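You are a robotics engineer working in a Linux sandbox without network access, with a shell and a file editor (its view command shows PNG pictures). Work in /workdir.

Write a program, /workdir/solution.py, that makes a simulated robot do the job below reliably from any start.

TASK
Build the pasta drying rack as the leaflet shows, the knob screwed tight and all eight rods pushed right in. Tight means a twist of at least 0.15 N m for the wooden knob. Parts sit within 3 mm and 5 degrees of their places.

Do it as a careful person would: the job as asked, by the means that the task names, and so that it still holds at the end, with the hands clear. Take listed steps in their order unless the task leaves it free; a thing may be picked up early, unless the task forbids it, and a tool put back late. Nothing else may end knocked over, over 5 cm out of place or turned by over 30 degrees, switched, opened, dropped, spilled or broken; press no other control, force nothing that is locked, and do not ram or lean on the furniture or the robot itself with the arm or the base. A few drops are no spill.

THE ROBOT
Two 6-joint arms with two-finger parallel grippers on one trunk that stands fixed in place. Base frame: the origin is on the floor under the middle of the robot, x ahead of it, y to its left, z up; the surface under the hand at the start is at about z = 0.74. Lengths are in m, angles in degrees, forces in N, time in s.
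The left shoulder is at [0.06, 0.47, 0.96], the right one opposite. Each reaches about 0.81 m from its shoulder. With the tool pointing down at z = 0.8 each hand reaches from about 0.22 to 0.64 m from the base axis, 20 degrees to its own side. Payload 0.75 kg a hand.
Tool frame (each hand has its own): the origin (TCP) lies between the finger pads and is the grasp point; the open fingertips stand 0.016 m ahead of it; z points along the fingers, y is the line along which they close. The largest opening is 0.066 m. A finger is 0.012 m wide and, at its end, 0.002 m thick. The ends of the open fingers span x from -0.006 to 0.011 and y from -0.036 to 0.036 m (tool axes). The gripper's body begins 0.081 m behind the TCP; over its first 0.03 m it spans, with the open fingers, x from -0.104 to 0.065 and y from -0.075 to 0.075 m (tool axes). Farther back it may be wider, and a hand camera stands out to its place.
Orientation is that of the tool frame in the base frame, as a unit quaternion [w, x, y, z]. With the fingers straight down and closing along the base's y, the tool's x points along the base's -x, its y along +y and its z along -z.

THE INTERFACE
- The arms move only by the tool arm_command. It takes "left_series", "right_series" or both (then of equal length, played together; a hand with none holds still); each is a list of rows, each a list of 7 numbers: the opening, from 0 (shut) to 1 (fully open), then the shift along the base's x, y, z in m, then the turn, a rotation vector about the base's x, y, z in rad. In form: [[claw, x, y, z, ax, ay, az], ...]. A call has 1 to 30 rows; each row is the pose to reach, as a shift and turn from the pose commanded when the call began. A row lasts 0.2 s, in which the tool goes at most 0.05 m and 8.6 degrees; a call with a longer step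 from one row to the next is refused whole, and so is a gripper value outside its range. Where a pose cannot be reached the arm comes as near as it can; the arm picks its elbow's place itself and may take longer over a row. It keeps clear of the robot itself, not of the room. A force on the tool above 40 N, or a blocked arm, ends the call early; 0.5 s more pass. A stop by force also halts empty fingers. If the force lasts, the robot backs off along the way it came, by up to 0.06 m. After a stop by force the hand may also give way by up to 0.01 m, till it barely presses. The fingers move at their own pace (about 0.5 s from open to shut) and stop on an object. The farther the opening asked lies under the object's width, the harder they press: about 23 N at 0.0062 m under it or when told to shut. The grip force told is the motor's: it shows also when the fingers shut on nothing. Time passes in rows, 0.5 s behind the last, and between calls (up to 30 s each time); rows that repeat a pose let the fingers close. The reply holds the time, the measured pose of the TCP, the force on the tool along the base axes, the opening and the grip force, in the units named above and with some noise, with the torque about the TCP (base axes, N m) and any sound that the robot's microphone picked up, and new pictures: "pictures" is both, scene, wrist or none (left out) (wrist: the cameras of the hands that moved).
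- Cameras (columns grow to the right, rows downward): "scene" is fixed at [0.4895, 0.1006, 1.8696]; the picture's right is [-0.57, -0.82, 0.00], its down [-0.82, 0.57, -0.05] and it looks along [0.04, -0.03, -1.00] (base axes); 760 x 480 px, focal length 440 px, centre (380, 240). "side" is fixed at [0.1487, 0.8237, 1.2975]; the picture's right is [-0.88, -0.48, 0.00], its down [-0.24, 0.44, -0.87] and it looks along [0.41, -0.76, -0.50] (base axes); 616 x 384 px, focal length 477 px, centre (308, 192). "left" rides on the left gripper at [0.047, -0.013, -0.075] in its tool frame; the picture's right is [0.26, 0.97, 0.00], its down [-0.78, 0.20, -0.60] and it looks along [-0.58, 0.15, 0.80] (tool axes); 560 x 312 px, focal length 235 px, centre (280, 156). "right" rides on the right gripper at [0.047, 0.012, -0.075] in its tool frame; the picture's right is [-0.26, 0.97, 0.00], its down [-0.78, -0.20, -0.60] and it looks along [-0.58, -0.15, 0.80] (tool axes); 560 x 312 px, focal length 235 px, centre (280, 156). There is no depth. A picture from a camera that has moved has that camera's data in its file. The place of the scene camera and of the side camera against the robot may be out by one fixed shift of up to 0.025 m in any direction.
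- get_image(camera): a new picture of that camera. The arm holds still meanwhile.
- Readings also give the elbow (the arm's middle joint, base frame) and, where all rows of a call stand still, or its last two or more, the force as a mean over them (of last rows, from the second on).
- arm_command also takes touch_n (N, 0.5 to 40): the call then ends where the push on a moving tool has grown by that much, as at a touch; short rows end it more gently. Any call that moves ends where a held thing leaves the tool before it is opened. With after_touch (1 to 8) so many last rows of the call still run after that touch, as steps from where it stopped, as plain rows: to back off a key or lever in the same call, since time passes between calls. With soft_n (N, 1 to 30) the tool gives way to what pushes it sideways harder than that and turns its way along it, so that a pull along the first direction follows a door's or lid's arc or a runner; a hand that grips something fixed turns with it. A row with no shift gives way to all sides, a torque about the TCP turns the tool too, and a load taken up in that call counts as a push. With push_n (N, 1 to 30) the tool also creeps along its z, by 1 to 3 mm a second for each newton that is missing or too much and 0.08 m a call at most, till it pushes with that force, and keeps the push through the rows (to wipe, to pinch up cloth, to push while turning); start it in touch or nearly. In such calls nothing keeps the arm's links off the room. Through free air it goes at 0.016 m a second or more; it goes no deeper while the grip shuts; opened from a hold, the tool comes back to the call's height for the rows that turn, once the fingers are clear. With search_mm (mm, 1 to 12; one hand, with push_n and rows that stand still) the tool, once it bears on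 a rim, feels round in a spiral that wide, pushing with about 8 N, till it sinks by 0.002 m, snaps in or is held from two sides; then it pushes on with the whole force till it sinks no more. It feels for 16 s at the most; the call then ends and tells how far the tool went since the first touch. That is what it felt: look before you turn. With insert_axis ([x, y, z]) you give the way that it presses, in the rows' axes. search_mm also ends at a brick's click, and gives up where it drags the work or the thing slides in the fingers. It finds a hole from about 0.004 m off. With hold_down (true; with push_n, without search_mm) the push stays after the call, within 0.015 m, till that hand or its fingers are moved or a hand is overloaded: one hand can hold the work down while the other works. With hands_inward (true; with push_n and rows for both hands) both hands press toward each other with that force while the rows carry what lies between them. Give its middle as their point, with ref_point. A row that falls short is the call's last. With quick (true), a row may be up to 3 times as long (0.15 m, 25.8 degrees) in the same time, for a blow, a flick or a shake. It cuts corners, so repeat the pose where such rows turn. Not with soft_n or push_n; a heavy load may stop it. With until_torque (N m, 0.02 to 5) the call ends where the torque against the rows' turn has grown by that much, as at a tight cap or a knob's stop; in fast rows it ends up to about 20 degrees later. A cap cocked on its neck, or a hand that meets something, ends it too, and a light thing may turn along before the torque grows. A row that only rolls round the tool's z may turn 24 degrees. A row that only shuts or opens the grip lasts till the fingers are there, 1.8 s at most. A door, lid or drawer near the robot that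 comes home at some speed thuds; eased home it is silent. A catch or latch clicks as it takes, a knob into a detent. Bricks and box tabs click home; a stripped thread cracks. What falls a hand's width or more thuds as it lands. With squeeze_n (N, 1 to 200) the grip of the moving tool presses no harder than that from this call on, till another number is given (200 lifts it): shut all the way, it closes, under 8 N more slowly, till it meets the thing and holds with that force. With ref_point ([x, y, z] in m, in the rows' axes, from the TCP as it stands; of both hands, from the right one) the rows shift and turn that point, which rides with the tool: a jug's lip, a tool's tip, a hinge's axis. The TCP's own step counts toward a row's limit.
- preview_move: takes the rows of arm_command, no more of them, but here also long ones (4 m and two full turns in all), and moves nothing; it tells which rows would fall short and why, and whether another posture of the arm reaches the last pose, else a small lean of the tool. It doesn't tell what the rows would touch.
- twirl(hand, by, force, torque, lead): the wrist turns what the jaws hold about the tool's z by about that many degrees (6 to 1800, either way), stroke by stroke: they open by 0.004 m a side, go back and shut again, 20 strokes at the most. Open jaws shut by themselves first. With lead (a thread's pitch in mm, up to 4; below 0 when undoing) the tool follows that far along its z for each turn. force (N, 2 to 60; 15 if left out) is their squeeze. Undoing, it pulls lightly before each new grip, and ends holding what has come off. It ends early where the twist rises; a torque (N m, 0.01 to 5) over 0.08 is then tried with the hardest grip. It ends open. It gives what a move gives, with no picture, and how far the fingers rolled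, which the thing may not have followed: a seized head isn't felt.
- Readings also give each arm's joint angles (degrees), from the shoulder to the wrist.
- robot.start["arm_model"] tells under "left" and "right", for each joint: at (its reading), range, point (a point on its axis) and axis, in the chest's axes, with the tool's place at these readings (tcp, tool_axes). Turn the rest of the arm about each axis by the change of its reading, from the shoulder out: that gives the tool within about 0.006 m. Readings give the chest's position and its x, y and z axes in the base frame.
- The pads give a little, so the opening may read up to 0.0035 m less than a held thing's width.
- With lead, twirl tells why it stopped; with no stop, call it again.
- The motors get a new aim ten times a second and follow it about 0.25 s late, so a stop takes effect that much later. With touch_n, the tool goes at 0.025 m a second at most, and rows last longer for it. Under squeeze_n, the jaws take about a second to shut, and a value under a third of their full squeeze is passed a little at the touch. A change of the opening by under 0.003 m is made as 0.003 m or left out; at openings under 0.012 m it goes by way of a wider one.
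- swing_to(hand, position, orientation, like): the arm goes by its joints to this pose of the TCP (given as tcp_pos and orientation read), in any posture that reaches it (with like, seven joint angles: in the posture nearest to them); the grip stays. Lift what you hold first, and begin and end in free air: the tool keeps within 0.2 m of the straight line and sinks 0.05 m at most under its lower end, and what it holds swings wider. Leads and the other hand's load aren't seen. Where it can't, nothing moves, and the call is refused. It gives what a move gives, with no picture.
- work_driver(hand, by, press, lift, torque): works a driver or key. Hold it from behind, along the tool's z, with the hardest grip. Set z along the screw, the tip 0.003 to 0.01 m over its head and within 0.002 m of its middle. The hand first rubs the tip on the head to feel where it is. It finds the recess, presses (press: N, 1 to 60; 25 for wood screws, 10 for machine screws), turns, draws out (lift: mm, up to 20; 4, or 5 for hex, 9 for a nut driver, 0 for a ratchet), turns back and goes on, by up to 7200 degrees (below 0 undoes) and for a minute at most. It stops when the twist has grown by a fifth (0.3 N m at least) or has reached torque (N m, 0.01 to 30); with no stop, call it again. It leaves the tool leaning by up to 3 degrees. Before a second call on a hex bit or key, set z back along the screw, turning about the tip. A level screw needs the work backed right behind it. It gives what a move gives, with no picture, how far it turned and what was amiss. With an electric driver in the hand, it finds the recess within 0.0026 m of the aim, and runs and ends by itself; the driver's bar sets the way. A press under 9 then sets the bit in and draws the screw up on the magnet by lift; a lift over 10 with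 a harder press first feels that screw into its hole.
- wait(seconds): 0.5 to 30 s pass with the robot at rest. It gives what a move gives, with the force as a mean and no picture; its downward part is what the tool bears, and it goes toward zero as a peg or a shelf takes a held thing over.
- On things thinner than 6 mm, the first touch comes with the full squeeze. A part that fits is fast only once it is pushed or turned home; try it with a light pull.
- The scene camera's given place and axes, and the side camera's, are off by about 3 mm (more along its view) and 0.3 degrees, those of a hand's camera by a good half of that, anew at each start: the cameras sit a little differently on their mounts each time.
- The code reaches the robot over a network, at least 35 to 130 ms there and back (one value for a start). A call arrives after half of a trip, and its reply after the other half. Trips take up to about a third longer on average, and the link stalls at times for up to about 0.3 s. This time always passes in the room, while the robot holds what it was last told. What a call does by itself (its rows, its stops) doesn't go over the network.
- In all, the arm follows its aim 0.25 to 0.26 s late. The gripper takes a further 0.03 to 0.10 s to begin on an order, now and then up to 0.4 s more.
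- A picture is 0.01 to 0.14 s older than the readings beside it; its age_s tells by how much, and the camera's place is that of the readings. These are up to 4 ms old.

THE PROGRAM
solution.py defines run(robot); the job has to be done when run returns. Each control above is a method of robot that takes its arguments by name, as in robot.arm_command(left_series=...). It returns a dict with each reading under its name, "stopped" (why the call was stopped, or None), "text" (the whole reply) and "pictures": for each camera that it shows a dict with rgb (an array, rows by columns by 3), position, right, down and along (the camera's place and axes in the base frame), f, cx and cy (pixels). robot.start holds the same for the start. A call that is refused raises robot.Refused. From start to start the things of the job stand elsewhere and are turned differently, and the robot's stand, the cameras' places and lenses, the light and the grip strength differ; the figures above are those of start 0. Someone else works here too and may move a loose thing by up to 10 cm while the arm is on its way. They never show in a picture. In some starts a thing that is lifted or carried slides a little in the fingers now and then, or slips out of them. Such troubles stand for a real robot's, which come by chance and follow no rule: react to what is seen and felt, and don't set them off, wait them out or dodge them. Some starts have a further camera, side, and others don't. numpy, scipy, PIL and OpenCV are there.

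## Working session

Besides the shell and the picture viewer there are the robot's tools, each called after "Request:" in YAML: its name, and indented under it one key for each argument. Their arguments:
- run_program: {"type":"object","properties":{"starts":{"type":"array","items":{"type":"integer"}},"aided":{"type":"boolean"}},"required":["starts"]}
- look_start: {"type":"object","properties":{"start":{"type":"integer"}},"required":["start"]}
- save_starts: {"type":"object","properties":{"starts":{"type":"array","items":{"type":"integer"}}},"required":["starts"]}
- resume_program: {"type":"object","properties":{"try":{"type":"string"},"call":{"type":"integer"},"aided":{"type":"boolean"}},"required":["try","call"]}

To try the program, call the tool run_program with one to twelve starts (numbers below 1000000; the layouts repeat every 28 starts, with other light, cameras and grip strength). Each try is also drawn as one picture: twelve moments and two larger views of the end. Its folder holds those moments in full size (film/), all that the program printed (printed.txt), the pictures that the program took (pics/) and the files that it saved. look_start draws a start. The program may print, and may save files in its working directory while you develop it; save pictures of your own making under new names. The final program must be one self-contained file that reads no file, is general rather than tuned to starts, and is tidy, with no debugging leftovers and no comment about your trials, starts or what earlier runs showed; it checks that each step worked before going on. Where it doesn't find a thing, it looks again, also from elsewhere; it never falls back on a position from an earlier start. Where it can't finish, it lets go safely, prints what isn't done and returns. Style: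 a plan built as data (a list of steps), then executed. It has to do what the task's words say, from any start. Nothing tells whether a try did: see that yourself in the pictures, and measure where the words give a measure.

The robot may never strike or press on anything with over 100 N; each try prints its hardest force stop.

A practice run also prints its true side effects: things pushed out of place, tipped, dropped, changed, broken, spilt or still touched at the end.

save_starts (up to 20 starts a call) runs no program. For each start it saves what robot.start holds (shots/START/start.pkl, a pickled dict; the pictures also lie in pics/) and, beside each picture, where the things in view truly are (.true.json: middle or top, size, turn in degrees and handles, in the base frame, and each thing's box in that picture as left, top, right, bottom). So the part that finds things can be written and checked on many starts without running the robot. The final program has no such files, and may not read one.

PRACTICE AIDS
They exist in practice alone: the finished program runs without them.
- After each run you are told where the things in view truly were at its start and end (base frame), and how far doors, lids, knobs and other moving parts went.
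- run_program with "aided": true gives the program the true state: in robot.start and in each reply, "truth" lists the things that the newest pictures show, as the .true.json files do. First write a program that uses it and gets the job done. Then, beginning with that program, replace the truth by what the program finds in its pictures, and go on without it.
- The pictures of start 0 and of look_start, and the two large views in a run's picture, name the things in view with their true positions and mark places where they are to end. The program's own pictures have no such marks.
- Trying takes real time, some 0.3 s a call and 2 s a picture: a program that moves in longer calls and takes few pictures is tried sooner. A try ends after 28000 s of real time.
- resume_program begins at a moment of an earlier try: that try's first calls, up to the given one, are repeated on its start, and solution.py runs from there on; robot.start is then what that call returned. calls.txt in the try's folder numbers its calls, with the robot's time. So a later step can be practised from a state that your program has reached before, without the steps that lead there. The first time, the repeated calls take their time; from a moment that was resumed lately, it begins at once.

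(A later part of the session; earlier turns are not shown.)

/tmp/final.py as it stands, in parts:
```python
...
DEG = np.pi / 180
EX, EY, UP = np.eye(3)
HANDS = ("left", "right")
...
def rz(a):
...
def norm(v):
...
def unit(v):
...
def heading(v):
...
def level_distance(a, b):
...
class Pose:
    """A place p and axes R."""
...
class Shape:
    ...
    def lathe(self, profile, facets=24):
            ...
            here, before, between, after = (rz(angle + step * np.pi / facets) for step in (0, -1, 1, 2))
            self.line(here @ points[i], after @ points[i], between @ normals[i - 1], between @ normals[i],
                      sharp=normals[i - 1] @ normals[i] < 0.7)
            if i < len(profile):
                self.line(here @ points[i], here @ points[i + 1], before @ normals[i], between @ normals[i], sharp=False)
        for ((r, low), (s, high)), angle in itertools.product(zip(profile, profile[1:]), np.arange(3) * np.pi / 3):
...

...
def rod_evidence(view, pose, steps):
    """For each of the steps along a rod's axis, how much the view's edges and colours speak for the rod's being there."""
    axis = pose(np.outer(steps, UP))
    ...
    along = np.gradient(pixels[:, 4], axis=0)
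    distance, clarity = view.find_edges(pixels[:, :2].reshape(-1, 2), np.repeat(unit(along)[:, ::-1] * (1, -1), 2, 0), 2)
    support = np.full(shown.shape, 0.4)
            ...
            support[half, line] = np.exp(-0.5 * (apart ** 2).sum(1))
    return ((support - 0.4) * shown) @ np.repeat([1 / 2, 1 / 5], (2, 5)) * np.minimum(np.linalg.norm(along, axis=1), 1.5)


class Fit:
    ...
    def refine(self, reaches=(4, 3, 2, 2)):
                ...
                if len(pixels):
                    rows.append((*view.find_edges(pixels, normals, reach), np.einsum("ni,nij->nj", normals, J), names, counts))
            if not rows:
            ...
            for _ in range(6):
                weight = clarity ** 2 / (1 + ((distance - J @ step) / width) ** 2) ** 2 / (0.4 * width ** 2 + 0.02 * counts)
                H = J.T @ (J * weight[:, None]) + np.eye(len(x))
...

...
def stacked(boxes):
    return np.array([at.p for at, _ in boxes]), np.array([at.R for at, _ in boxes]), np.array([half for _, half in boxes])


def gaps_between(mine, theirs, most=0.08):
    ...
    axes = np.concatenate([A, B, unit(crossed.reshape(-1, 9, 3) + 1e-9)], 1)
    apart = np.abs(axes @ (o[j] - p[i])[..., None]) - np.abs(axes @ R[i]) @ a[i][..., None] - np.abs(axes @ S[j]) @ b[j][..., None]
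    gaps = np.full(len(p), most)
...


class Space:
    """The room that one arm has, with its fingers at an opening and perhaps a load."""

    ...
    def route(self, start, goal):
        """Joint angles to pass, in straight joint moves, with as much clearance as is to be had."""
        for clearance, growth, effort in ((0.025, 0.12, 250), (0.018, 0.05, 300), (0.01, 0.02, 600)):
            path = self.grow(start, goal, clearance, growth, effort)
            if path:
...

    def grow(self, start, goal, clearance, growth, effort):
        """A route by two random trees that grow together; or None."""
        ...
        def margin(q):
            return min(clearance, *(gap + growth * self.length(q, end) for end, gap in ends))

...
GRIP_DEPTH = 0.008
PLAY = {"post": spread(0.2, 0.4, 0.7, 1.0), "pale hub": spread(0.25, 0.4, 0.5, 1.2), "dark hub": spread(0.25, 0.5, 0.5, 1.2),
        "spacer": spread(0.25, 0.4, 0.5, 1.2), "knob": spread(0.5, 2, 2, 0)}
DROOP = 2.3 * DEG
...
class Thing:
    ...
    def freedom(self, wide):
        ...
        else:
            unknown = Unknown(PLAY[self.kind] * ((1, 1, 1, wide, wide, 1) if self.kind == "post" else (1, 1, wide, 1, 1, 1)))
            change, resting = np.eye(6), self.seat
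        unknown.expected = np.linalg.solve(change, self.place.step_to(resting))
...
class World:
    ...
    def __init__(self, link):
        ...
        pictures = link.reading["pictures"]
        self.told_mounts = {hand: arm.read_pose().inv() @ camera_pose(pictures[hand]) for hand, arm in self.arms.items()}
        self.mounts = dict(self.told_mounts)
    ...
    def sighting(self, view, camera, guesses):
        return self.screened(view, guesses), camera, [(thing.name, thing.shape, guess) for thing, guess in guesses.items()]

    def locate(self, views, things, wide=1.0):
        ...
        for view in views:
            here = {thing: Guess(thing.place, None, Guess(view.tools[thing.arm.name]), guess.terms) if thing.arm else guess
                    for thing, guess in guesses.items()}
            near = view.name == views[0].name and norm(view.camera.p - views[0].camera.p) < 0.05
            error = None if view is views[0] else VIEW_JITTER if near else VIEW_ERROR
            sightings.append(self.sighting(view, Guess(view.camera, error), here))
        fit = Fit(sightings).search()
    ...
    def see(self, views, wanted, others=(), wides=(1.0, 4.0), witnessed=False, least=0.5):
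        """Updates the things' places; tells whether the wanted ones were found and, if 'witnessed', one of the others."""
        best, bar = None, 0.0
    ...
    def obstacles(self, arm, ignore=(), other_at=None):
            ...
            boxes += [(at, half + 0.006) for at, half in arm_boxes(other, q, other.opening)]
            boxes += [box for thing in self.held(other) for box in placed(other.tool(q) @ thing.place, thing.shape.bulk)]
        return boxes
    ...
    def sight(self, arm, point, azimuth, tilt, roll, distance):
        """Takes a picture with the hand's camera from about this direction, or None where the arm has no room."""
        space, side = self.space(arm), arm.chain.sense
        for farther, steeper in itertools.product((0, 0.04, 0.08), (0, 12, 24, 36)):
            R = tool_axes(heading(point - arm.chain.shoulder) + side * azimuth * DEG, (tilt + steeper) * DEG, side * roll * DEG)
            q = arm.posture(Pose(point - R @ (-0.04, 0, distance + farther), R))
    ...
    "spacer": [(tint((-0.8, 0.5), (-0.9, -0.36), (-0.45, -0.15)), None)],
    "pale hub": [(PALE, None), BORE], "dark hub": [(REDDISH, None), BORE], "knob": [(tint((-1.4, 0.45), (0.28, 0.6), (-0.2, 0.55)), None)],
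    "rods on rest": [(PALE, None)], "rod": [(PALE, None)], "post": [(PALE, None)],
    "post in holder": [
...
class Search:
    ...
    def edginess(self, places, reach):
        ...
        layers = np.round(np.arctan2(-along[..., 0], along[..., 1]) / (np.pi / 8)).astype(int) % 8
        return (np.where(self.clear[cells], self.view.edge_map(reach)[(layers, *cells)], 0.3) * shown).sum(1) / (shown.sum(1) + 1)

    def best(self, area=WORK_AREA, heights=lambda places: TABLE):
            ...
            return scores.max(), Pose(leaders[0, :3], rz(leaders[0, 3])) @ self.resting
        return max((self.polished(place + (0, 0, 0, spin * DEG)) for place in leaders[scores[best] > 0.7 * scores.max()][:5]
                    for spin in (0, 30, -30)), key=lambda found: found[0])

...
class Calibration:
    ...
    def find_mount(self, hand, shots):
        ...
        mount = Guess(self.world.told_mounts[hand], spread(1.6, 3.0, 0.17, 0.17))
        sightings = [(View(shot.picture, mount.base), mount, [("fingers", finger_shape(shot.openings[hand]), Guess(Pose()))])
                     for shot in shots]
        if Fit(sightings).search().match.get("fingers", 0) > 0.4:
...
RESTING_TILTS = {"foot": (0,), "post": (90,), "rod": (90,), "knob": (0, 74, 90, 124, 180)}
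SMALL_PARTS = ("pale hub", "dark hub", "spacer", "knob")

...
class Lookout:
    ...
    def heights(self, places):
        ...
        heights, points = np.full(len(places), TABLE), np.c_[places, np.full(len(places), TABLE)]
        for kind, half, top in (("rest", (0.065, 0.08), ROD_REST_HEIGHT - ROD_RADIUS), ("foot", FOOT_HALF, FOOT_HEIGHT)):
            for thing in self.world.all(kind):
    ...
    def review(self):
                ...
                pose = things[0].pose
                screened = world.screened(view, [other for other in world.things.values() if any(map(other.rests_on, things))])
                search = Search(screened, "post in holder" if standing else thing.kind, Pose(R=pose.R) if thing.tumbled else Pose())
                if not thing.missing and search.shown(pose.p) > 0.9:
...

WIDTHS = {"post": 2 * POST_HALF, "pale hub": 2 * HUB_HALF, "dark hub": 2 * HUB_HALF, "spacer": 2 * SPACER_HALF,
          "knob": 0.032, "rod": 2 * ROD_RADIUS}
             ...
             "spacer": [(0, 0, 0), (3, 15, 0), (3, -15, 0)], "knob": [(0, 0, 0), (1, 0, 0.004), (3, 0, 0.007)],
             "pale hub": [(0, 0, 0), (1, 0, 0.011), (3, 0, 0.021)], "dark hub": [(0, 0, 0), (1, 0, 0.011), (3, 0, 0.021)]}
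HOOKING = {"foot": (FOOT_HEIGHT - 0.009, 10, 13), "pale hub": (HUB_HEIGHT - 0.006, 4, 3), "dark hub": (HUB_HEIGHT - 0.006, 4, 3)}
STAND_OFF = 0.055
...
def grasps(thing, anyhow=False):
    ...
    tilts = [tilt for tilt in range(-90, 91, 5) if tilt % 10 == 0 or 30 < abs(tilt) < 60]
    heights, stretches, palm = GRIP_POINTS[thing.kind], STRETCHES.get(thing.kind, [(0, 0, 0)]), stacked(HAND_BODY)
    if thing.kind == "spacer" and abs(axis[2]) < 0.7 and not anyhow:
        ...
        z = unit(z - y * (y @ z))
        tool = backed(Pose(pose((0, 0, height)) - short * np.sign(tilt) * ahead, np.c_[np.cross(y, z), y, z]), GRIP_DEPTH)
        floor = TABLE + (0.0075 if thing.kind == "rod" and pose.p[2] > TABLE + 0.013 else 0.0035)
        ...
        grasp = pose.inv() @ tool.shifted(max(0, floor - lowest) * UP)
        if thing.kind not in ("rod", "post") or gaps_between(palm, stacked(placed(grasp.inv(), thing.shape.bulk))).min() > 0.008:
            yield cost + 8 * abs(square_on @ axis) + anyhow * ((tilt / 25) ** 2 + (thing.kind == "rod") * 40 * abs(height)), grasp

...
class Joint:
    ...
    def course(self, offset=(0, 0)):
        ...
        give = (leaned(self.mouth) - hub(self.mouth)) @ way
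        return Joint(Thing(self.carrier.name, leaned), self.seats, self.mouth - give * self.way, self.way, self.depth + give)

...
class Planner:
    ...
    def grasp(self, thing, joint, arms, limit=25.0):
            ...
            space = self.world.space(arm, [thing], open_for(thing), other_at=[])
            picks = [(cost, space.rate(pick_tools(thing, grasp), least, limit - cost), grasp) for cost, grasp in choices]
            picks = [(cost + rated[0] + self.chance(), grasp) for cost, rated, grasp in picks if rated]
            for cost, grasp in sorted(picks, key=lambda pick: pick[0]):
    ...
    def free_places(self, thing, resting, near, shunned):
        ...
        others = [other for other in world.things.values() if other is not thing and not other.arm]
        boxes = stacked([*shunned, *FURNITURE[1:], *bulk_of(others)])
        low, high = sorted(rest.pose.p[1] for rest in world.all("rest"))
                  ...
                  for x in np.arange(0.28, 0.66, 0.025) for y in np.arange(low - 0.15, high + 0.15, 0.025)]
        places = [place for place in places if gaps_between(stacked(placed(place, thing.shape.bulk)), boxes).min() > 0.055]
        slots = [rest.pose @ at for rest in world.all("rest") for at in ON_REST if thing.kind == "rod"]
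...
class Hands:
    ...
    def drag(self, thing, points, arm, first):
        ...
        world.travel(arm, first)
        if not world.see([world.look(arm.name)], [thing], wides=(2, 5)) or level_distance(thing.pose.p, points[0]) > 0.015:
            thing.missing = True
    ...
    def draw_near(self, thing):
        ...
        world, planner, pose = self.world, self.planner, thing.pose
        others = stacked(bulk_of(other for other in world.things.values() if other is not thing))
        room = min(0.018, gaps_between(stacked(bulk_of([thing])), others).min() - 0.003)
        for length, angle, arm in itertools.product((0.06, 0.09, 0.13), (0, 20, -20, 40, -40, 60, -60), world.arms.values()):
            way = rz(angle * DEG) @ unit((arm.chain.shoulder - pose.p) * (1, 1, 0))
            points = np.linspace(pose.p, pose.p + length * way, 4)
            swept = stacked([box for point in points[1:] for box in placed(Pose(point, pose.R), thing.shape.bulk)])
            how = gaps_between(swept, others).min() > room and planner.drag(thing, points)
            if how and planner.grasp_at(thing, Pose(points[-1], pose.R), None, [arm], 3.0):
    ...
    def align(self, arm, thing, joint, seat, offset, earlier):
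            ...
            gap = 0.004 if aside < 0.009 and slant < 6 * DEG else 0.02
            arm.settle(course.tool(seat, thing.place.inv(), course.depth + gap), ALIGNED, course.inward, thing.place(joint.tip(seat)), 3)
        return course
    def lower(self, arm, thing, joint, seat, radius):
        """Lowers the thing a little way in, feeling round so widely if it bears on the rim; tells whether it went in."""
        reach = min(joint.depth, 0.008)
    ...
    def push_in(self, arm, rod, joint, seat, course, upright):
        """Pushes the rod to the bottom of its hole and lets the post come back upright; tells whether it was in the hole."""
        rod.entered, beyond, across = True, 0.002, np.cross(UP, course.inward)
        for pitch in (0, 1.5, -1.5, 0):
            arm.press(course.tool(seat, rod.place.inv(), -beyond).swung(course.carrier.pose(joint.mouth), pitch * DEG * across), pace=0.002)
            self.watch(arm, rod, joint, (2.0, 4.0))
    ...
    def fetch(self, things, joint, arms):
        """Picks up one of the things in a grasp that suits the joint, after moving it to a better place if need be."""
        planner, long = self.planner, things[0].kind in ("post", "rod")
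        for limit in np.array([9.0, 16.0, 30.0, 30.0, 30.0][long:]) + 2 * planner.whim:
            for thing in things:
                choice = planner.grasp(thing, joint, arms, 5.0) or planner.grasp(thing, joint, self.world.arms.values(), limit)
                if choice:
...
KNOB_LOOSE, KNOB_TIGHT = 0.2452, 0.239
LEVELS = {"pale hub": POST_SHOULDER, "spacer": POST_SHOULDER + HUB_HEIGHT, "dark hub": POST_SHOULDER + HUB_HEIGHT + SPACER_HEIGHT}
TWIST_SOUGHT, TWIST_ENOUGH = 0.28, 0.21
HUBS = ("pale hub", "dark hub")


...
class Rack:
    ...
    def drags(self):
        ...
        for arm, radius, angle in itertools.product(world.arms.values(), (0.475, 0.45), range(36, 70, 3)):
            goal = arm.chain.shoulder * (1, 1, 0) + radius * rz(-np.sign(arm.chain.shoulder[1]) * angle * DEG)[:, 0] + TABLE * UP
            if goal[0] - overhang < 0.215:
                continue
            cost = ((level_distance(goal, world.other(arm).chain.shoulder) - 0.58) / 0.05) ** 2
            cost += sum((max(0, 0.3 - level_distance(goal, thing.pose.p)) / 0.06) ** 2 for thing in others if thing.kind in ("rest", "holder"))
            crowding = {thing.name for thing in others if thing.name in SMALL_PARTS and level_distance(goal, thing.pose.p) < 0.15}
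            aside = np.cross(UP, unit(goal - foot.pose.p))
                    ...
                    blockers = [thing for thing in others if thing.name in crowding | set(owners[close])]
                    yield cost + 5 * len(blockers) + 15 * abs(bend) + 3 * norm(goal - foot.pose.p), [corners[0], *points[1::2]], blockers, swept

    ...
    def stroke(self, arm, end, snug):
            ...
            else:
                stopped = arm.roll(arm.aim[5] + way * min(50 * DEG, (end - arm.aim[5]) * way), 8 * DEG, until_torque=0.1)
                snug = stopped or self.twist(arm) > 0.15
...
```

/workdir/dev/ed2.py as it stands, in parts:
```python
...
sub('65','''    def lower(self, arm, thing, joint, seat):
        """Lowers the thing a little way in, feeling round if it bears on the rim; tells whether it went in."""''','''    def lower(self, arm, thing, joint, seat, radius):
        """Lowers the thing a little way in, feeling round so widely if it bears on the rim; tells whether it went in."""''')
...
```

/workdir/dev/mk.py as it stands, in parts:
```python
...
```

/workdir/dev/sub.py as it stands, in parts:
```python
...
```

```bash
cd /workdir/dev; cat > /tmp/e3.py <<'E'
from sub import *
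sub('20','''between @ normals[i], sharp=False)''','''between @ normals[i],
                          sharp=False)''')
sub('30','''"""For each of the steps along a rod's axis, how much the view's edges and colours speak for the rod's being there."""''','''"""For each of the steps along a rod's axis, how much the view's edges and colours speak for the rod."""''')
sub('30','''    distance, clarity = view.find_edges(pixels[:, :2].reshape(-1, 2), np.repeat(unit(along)[:, ::-1] * (1, -1), 2, 0), 2)''','''    normals = np.repeat(unit(along)[:, ::-1] * (1, -1), 2, 0)
    distance, clarity = view.find_edges(pixels[:, :2].reshape(-1, 2), normals, 2)''')
sub('30','''    return ((support - 0.4) * shown) @ np.repeat([1 / 2, 1 / 5], (2, 5)) * np.minimum(np.linalg.norm(along, axis=1), 1.5)''','''    lengths = np.minimum(np.linalg.norm(along, axis=1), 1.5)
    return ((support - 0.4) * shown) @ np.repeat([1 / 2, 1 / 5], (2, 5)) * lengths''')
sub('30','''                    rows.append((*view.find_edges(pixels, normals, reach), np.einsum("ni,nij->nj", normals, J), names, counts))''','''                    slopes = np.einsum("ni,nij->nj", normals, J)
                    rows.append((*view.find_edges(pixels, normals, reach), slopes, names, counts))''')
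sub('30','''                weight = clarity ** 2 / (1 + ((distance - J @ step) / width) ** 2) ** 2 / (0.4 * width ** 2 + 0.02 * counts)''','''                trust = (clarity / (1 + ((distance - J @ step) / width) ** 2)) ** 2
                weight = trust / (0.4 * width ** 2 + 0.02 * counts)''')
sub('35','''    return np.array([at.p for at, _ in boxes]), np.array([at.R for at, _ in boxes]), np.array([half for _, half in boxes])''','''    """The boxes' places, axes and half sizes as three arrays."""
    return [np.array(column) for column in zip(*((at.p, at.R, half) for at, half in boxes))]''')
sub('35','''    apart = np.abs(axes @ (o[j] - p[i])[..., None]) - np.abs(axes @ R[i]) @ a[i][..., None] - np.abs(axes @ S[j]) @ b[j][..., None]''','''    widths = np.abs(axes @ R[i]) @ a[i][..., None] + np.abs(axes @ S[j]) @ b[j][..., None]
    apart = np.abs(axes @ (o[j] - p[i])[..., None]) - widths''')
sub('40','''PLAY = {"post": spread(0.2, 0.4, 0.7, 1.0), "pale hub": spread(0.25, 0.4, 0.5, 1.2), "dark hub": spread(0.25, 0.5, 0.5, 1.2),
        "spacer": spread(0.25, 0.4, 0.5, 1.2), "knob": spread(0.5, 2, 2, 0)}''','''PLAY = {"post": spread(0.2, 0.4, 0.7, 1.0), "pale hub": spread(0.25, 0.4, 0.5, 1.2),
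        "spacer": spread(0.25, 0.4, 0.5, 1.2), "dark hub": spread(0.25, 0.5, 0.5, 1.2), "knob": spread(0.5, 2, 2, 0)}''')
sub('40','''            unknown = Unknown(PLAY[self.kind] * ((1, 1, 1, wide, wide, 1) if self.kind == "post" else (1, 1, wide, 1, 1, 1)))
            change, resting = np.eye(6), self.seat''','''            widening = (1, 1, 1, wide, wide, 1) if self.kind == "post" else (1, 1, wide, 1, 1, 1)
            unknown, change, resting = Unknown(PLAY[self.kind] * widening), np.eye(6), self.seat''')
sub('40','''{hand: arm.read_pose().inv() @ camera_pose(pictures[hand]) for hand, arm in self.arms.items()}''','''{hand: self.arms[hand].read_pose().inv() @ camera_pose(pictures[hand]) for hand in HANDS}''')
sub('40','''        return self.screened(view, guesses), camera, [(thing.name, thing.shape, guess) for thing, guess in guesses.items()]''','''        bodies = [(thing.name, thing.shape, guess) for thing, guess in guesses.items()]
        return self.screened(view, guesses), camera, bodies''')
sub('40','''            here = {thing: Guess(thing.place, None, Guess(view.tools[thing.arm.name]), guess.terms) if thing.arm else guess
                    for thing, guess in guesses.items()}''','''            held = {thing: Guess(thing.place, None, Guess(view.tools[thing.arm.name]), guess.terms)
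                    for thing, guess in guesses.items() if thing.arm}''')
sub('40','''Guess(view.camera, error), here))''','''Guess(view.camera, error), {**guesses, **held}))''')
sub('40','''"""Updates the things' places; tells whether the wanted ones were found and, if 'witnessed', one of the others."""''','''"""Updates the things' places; tells whether the wanted ones were found and, if 'witnessed', another."""''')
sub('40','''            boxes += [box for thing in self.held(other) for box in placed(other.tool(q) @ thing.place, thing.shape.bulk)]''','''            for thing in self.held(other):
                boxes += placed(other.tool(q) @ thing.place, thing.shape.bulk)''')
sub('40','''        space, side = self.space(arm), arm.chain.sense
''','''        space, side, outward = self.space(arm), arm.chain.sense, heading(point - arm.chain.shoulder)
''')
sub('40','''tool_axes(heading(point - arm.chain.shoulder) + side * azimuth * DEG''','''tool_axes(outward + side * azimuth * DEG''')
sub('45','''[(REDDISH, None), BORE], "knob":''','''[(REDDISH, None), BORE],
    "knob":''')
sub('45','''        return (np.where(self.clear[cells], self.view.edge_map(reach)[(layers, *cells)], 0.3) * shown).sum(1) / (shown.sum(1) + 1)''','''        nearness = np.where(self.clear[cells], self.view.edge_map(reach)[(layers, *cells)], 0.3)
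        return (nearness * shown).sum(1) / (shown.sum(1) + 1)''')
sub('45','''        return max((self.polished(place + (0, 0, 0, spin * DEG)) for place in leaders[scores[best] > 0.7 * scores.max()][:5]
                    for spin in (0, 30, -30)), key=lambda found: found[0])''','''        leaders = leaders[scores[best] > 0.7 * scores.max()][:5]
        return max((self.polished(place + (0, 0, 0, spin * DEG)) for place in leaders for spin in (0, 30, -30)),
                   key=lambda found: found[0])''')
sub('50','''        sightings = [(View(shot.picture, mount.base), mount, [("fingers", finger_shape(shot.openings[hand]), Guess(Pose()))])
                     for shot in shots]''','''        sightings = [(View(shot.picture, mount.base), mount,
                      [("fingers", finger_shape(shot.openings[hand]), Guess(Pose()))]) for shot in shots]''')
sub('55','''        for kind, half, top in (("rest", (0.065, 0.08), ROD_REST_HEIGHT - ROD_RADIUS), ("foot", FOOT_HALF, FOOT_HEIGHT)):''','''        for kind, half, top in RAISED_TOPS:''')
sub('55','''SMALL_PARTS = (''','''RAISED_TOPS = [("rest", (0.065, 0.08), ROD_REST_HEIGHT - ROD_RADIUS), ("foot", FOOT_HALF, FOOT_HEIGHT)]
SMALL_PARTS = (''')
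sub('55','''                screened = world.screened(view, [other for other in world.things.values() if any(map(other.rests_on, things))])
                search = Search(screened, "post in holder" if standing else thing.kind, Pose(R=pose.R) if thing.tumbled else Pose())''','''                sought = [other for other in world.things.values() if any(map(other.rests_on, things))]
                search = Search(world.screened(view, sought), "post in holder" if standing else thing.kind,
                                Pose(R=pose.R) if thing.tumbled else Pose())''')
sub('60','''             "pale hub": [(0, 0, 0), (1, 0, 0.011), (3, 0, 0.021)], "dark hub": [(0, 0, 0), (1, 0, 0.011), (3, 0, 0.021)]}
HOOKING = {"foot": (FOOT_HEIGHT - 0.009, 10, 13), "pale hub": (HUB_HEIGHT - 0.006, 4, 3), "dark hub": (HUB_HEIGHT - 0.006, 4, 3)}''','''             **dict.fromkeys(HUBS, [(0, 0, 0), (1, 0, 0.011), (3, 0, 0.021)])}
HOOKING = {"foot": (FOOT_HEIGHT - 0.009, 10, 13), **dict.fromkeys(HUBS, (HUB_HEIGHT - 0.006, 4, 3))}''')
sub('60','''WIDTHS = {''','''HUBS = ("pale hub", "dark hub")
WIDTHS = {''')
sub('70','''HUBS = ("pale hub", "dark hub")
''','')
sub('60','''        tool = backed(Pose(pose((0, 0, height)) - short * np.sign(tilt) * ahead, np.c_[np.cross(y, z), y, z]), GRIP_DEPTH)''','''        pinch = pose((0, 0, height)) - short * np.sign(tilt) * ahead
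        tool = backed(Pose(pinch, np.c_[np.cross(y, z), y, z]), GRIP_DEPTH)''')
sub('60','''        if thing.kind not in ("rod", "post") or gaps_between(palm, stacked(placed(grasp.inv(), thing.shape.bulk))).min() > 0.008:
            yield cost + 8 * abs(square_on @ axis) + anyhow * ((tilt / 25) ** 2 + (thing.kind == "rod") * 40 * abs(height)), grasp''','''        cost += 8 * abs(square_on @ axis) + anyhow * ((tilt / 25) ** 2 + (thing.kind == "rod") * 40 * abs(height))
        if thing.kind in SMALL_PARTS or gaps_between(palm, stacked(placed(grasp.inv(), thing.shape.bulk))).min() > 0.008:
            yield cost, grasp''')
sub('60','''        if thing.kind in SMALL_PARTS or gaps_between(palm, stacked(placed(grasp.inv(), thing.shape.bulk))).min() > 0.008:''','''        if thing.kind in SMALL_PARTS or clearance(HAND_BODY, placed(grasp.inv(), thing.shape.bulk)) > 0.008:''')
sub('60','''    heights, stretches, palm = GRIP_POINTS[thing.kind], STRETCHES.get(thing.kind, [(0, 0, 0)]), stacked(HAND_BODY)''','''    heights, stretches = GRIP_POINTS[thing.kind], STRETCHES.get(thing.kind, [(0, 0, 0)])''')
sub('35','''class Space:''','''def clearance(mine, theirs):
    """A lower bound on the distance between two lists of boxes."""
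    return gaps_between(stacked(mine), stacked(theirs)).min()


class Space:''')
sub('35','''        for clearance, growth, effort in (''','''        for room, growth, effort in (''')
sub('35','''self.grow(start, goal, clearance, growth, effort)''','''self.grow(start, goal, room, growth, effort)''')
sub('35','''def grow(self, start, goal, clearance, growth, effort)''','''def grow(self, start, goal, room, growth, effort)''')
sub('35','''return min(clearance, *(gap''','''return min(room, *(gap''')
sub('60','''        return Joint(Thing(self.carrier.name, leaned), self.seats, self.mouth - give * self.way, self.way, self.depth + give)''','''        mouth = self.mouth - give * self.way
        return Joint(Thing(self.carrier.name, leaned), self.seats, mouth, self.way, self.depth + give)''')
sub('60','''            picks = [(cost, space.rate(pick_tools(thing, grasp), least, limit - cost), grasp) for cost, grasp in choices]''','''            picks = [(cost, space.rate(pick_tools(thing, grasp), least, limit - cost), grasp)
                     for cost, grasp in choices]''')
sub('60','''        boxes = stacked([*shunned, *FURNITURE[1:], *bulk_of(others)])''','''        boxes = [*shunned, *FURNITURE[1:], *bulk_of(others)]''')
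sub('60','''if gaps_between(stacked(placed(place, thing.shape.bulk)), boxes).min() > 0.055]''','''if clearance(placed(place, thing.shape.bulk), boxes) > 0.055]''')
sub('65','''        if not world.see([world.look(arm.name)], [thing], wides=(2, 5)) or level_distance(thing.pose.p, points[0]) > 0.015:''','''        seen = world.see([world.look(arm.name)], [thing], wides=(2, 5))
        if not seen or level_distance(thing.pose.p, points[0]) > 0.015:''')
sub('65','''        others = stacked(bulk_of(other for other in world.things.values() if other is not thing))
        room = min(0.018, gaps_between(stacked(bulk_of([thing])), others).min() - 0.003)
        for length, angle, arm in itertools.product((0.06, 0.09, 0.13), (0, 20, -20, 40, -40, 60, -60), world.arms.values()):''','''        others = bulk_of(other for other in world.things.values() if other is not thing)
        room, angles = min(0.018, clearance(bulk_of([thing]), others) - 0.003), (0, 20, -20, 40, -40, 60, -60)
        for length, angle, arm in itertools.product((0.06, 0.09, 0.13), angles, world.arms.values()):''')
sub('65','''            swept = stacked([box for point in points[1:] for box in placed(Pose(point, pose.R), thing.shape.bulk)])
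            how = gaps_between(swept, others).min() > room and''','''            swept = [box for point in points[1:] for box in placed(Pose(point, pose.R), thing.shape.bulk)]
            how = clearance(swept, others) > room and''')
sub('65','''            arm.settle(course.tool(seat, thing.place.inv(), course.depth + gap), ALIGNED, course.inward, thing.place(joint.tip(seat)), 3)''','''            tool = course.tool(seat, thing.place.inv(), course.depth + gap)
            arm.settle(tool, ALIGNED, course.inward, thing.place(joint.tip(seat)), 3)''')
sub('65','''"""Lowers the thing a little way in, feeling round so widely if it bears on the rim; tells whether it went in."""''','''"""Lowers the thing a little way in, feeling round if it bears on the rim; tells whether it went in."""''')
sub('65','''"""Pushes the rod to the bottom of its hole and lets the post come back upright; tells whether it was in the hole."""''','''"""Pushes the rod to the bottom of its hole and eases the post back upright; tells whether it was in."""''')
sub('65','''            arm.press(course.tool(seat, rod.place.inv(), -beyond).swung(course.carrier.pose(joint.mouth), pitch * DEG * across), pace=0.002)''','''            tool = course.tool(seat, rod.place.inv(), -beyond)
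            arm.press(tool.swung(course.carrier.pose(joint.mouth), pitch * DEG * across), pace=0.002)''')
sub('65','''                choice = planner.grasp(thing, joint, arms, 5.0) or planner.grasp(thing, joint, self.world.arms.values(), limit)''','''                choice = planner.grasp(thing, joint, arms, 5.0) or planner.grasp(thing, joint, both_arms, limit)''')
sub('65','''        planner, long = self.planner, things[0].kind in ("post", "rod")''','''        planner, both_arms, long = self.planner, self.world.arms.values(), things[0].kind in ("post", "rod")''')
sub('70','''"spacer": POST_SHOULDER + HUB_HEIGHT, "dark hub": POST''','''"spacer": POST_SHOULDER + HUB_HEIGHT,
          "dark hub": POST''')
sub('70','''            goal = arm.chain.shoulder * (1, 1, 0) + radius * rz(-np.sign(arm.chain.shoulder[1]) * angle * DEG)[:, 0] + TABLE * UP
''','''            x, y, _ = arm.chain.shoulder
            goal = (x, y, TABLE) + radius * rz(-np.sign(y) * angle * DEG)[:, 0]
''')
sub('70','''            cost += sum((max(0, 0.3 - level_distance(goal, thing.pose.p)) / 0.06) ** 2 for thing in others if thing.kind in ("rest", "holder"))
            crowding = {thing.name for thing in others if thing.name in SMALL_PARTS and level_distance(goal, thing.pose.p) < 0.15}''','''            away = {thing.name: level_distance(goal, thing.pose.p) for thing in others}
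            cost += sum((max(0, 0.3 - away[name]) / 0.06) ** 2 for name in ("rest 1", "rest 2", "holder"))
            crowding = {name for name in away if name in SMALL_PARTS and away[name] < 0.15}''')
sub('70','''                    yield cost + 5 * len(blockers) + 15 * abs(bend) + 3 * norm(goal - foot.pose.p), [corners[0], *points[1::2]], blockers, swept''','''                    effort = 5 * len(blockers) + 15 * abs(bend) + 3 * norm(goal - foot.pose.p)
                    yield cost + effort, [corners[0], *points[1::2]], blockers, swept''')
sub('70','''                stopped = arm.roll(arm.aim[5] + way * min(50 * DEG, (end - arm.aim[5]) * way), 8 * DEG, until_torque=0.1)''','''                angle = arm.aim[5] + way * min(50 * DEG, (end - arm.aim[5]) * way)
                stopped = arm.roll(angle, 8 * DEG, until_torque=0.1)''')
E
PYTHONPATH=. python3 /tmp/e3.py; cd ..; python3 dev/final.py /tmp/final.py; grep -n 'stacked(' dev/src/*.py | cut -c1-160; export OMP_NUM_THREADS=1; (timeout 500 python3 dev/dry.py 0 7 > /tmp/d0.txt 2>&1 &); timeout 500 python3 dev/dry.py 14 21 > /tmp/d1.txt 2>&1; sleep 20; cat /tmp/d0.txt /tmp/d1.txt | cut -c1-160
```

```text
unused top []
unused review {'places'}
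unused put_down {'place'}
unused shift {'place'}
unused attrs set()
2583 lines; over 120: 0 over 130: 0
dev/src/35_space.py:36:def stacked(boxes):
dev/src/35_space.py:58:    return gaps_between(stacked(mine), stacked(theirs)).min()
dev/src/35_space.py:68:        self.kit = stacked([(at, half + 0.006) for at, half in HAND_BODY] + finger_boxes(opening) + list(load))
dev/src/35_space.py:69:        self.obstacles = stacked(obstacles)
dev/src/35_space.py:76:        limbs = stacked([limb(points[1], points[2], 0.056), limb(points[2], points[3], 0.044)])
dev/src/70_rack.py:40:        owners, boxes = np.array([box[0].name for box in boxes]), stacked([box[1:] for box in boxes])
dev/src/70_rack.py:56:                gaps = gaps_between(boxes, stacked(swept))
dev/src/70_rack.py:57:                now = gaps_between(boxes, stacked(bulk_of([foot])))
The rack is built.
0 cpu 25 sim 988 calls 391 pics 238 foot [0.32 0.07] [[]] ['pale hub'] fetch [('knob', 4.7)] vant (9.2,[.0,.0,.4],134,2,188,3.0,False) set()
The rack is built.
1 cpu 24 sim 957 calls 377 pics 235 foot [0.3  0.06] [[]] [] fetch [] vant  set()
The rack is built.
2 cpu 24 sim 889 calls 354 pics 232 foot [0.38 0.1 ] [] [] fetch [('knob', 8.1), ('rod 6', 7.6)] vant (1.2,[.3,.0,.5],108,-16,212,.0,False) set()
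The rack is built.
3 cpu 26 sim 981 calls 387 pics 239 foot [ 0.34 -0.09] [['spacer'], []] [] fetch [] vant  set()
The rack is built.
4 cpu 26 sim 964 calls 379 pics 235 foot [ 0.32 -0.07] [[]] [] fetch [('dark hub', 5.4)] vant  set()
The rack is built.
5 cpu 24 sim 940 calls 373 pics 235 foot [0.34 0.09] [[]] [] fetch [('dark hub', 3.7)] vant (8.4,[.2,.0,.4],93,-15,213,.6,False) set()
The rack is built.
6 cpu 24 sim 913 calls 367 pics 238 foot [ 0.38 -0.11] [] ['dark hub'] fetch [('rod 1', 8.1)] vant (1.1,[.0,.7,.2],40,22,265,.0,False) (9.7,[.2,.0,.6],109,-14,2
The rack is built.
14 cpu 25 sim 931 calls 371 pics 235 foot [0.34 0.09] [[]] [] fetch [] vant (7.1,[.0,.0],161,42,194,.0,61) (7.4,[.2,.0,.3],94,-10,217,.5,False) set()
The rack is built.
15 cpu 25 sim 979 calls 386 pics 239 foot [ 0.32 -0.07] [['spacer'], []] [] fetch [] vant (7.2,[.4,.0,.0],78,-16,169,.8,False) set()
The rack is built.
16 cpu 23 sim 930 calls 374 pics 235 foot [0.3  0.06] [[]] [] fetch [('knob', 3.6)] vant (16.6,[.6,.0,.4],131,-37,195,.1,False) set()
The rack is built.
17 cpu 24 sim 965 calls 379 pics 235 foot [0.32 0.07] [[]] [] fetch [('post', 6.6)] vant  set()
The rack is built.
18 cpu 27 sim 969 calls 388 pics 238 foot [0.32 0.07] [[]] ['pale hub'] fetch [] vant (7.7,[.0,.0],141,23,234,.0,46) (9.2,[.4,.0,.0],54,-17,227,.5,False) (7.6,[
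The rack is built.
19 cpu 27 sim 964 calls 379 pics 235 foot [ 0.32 -0.07] [[]] [] fetch [('rod 6', 3.3)] vant  set()
The rack is built.
20 cpu 25 sim 1003 calls 390 pics 239 foot [0.34 0.09] [['pale hub'], []] [] fetch [('rod 8', 4.1)] vant (15.1,[.0,1.0,.0],20,-3,307,.2,False) (8.7,[.0,.1,.2],3
```

```bash
cd /workdir; python3 dev/mk.py full; cp -r dev/src dev/src_039
```

```text
(no output)
```

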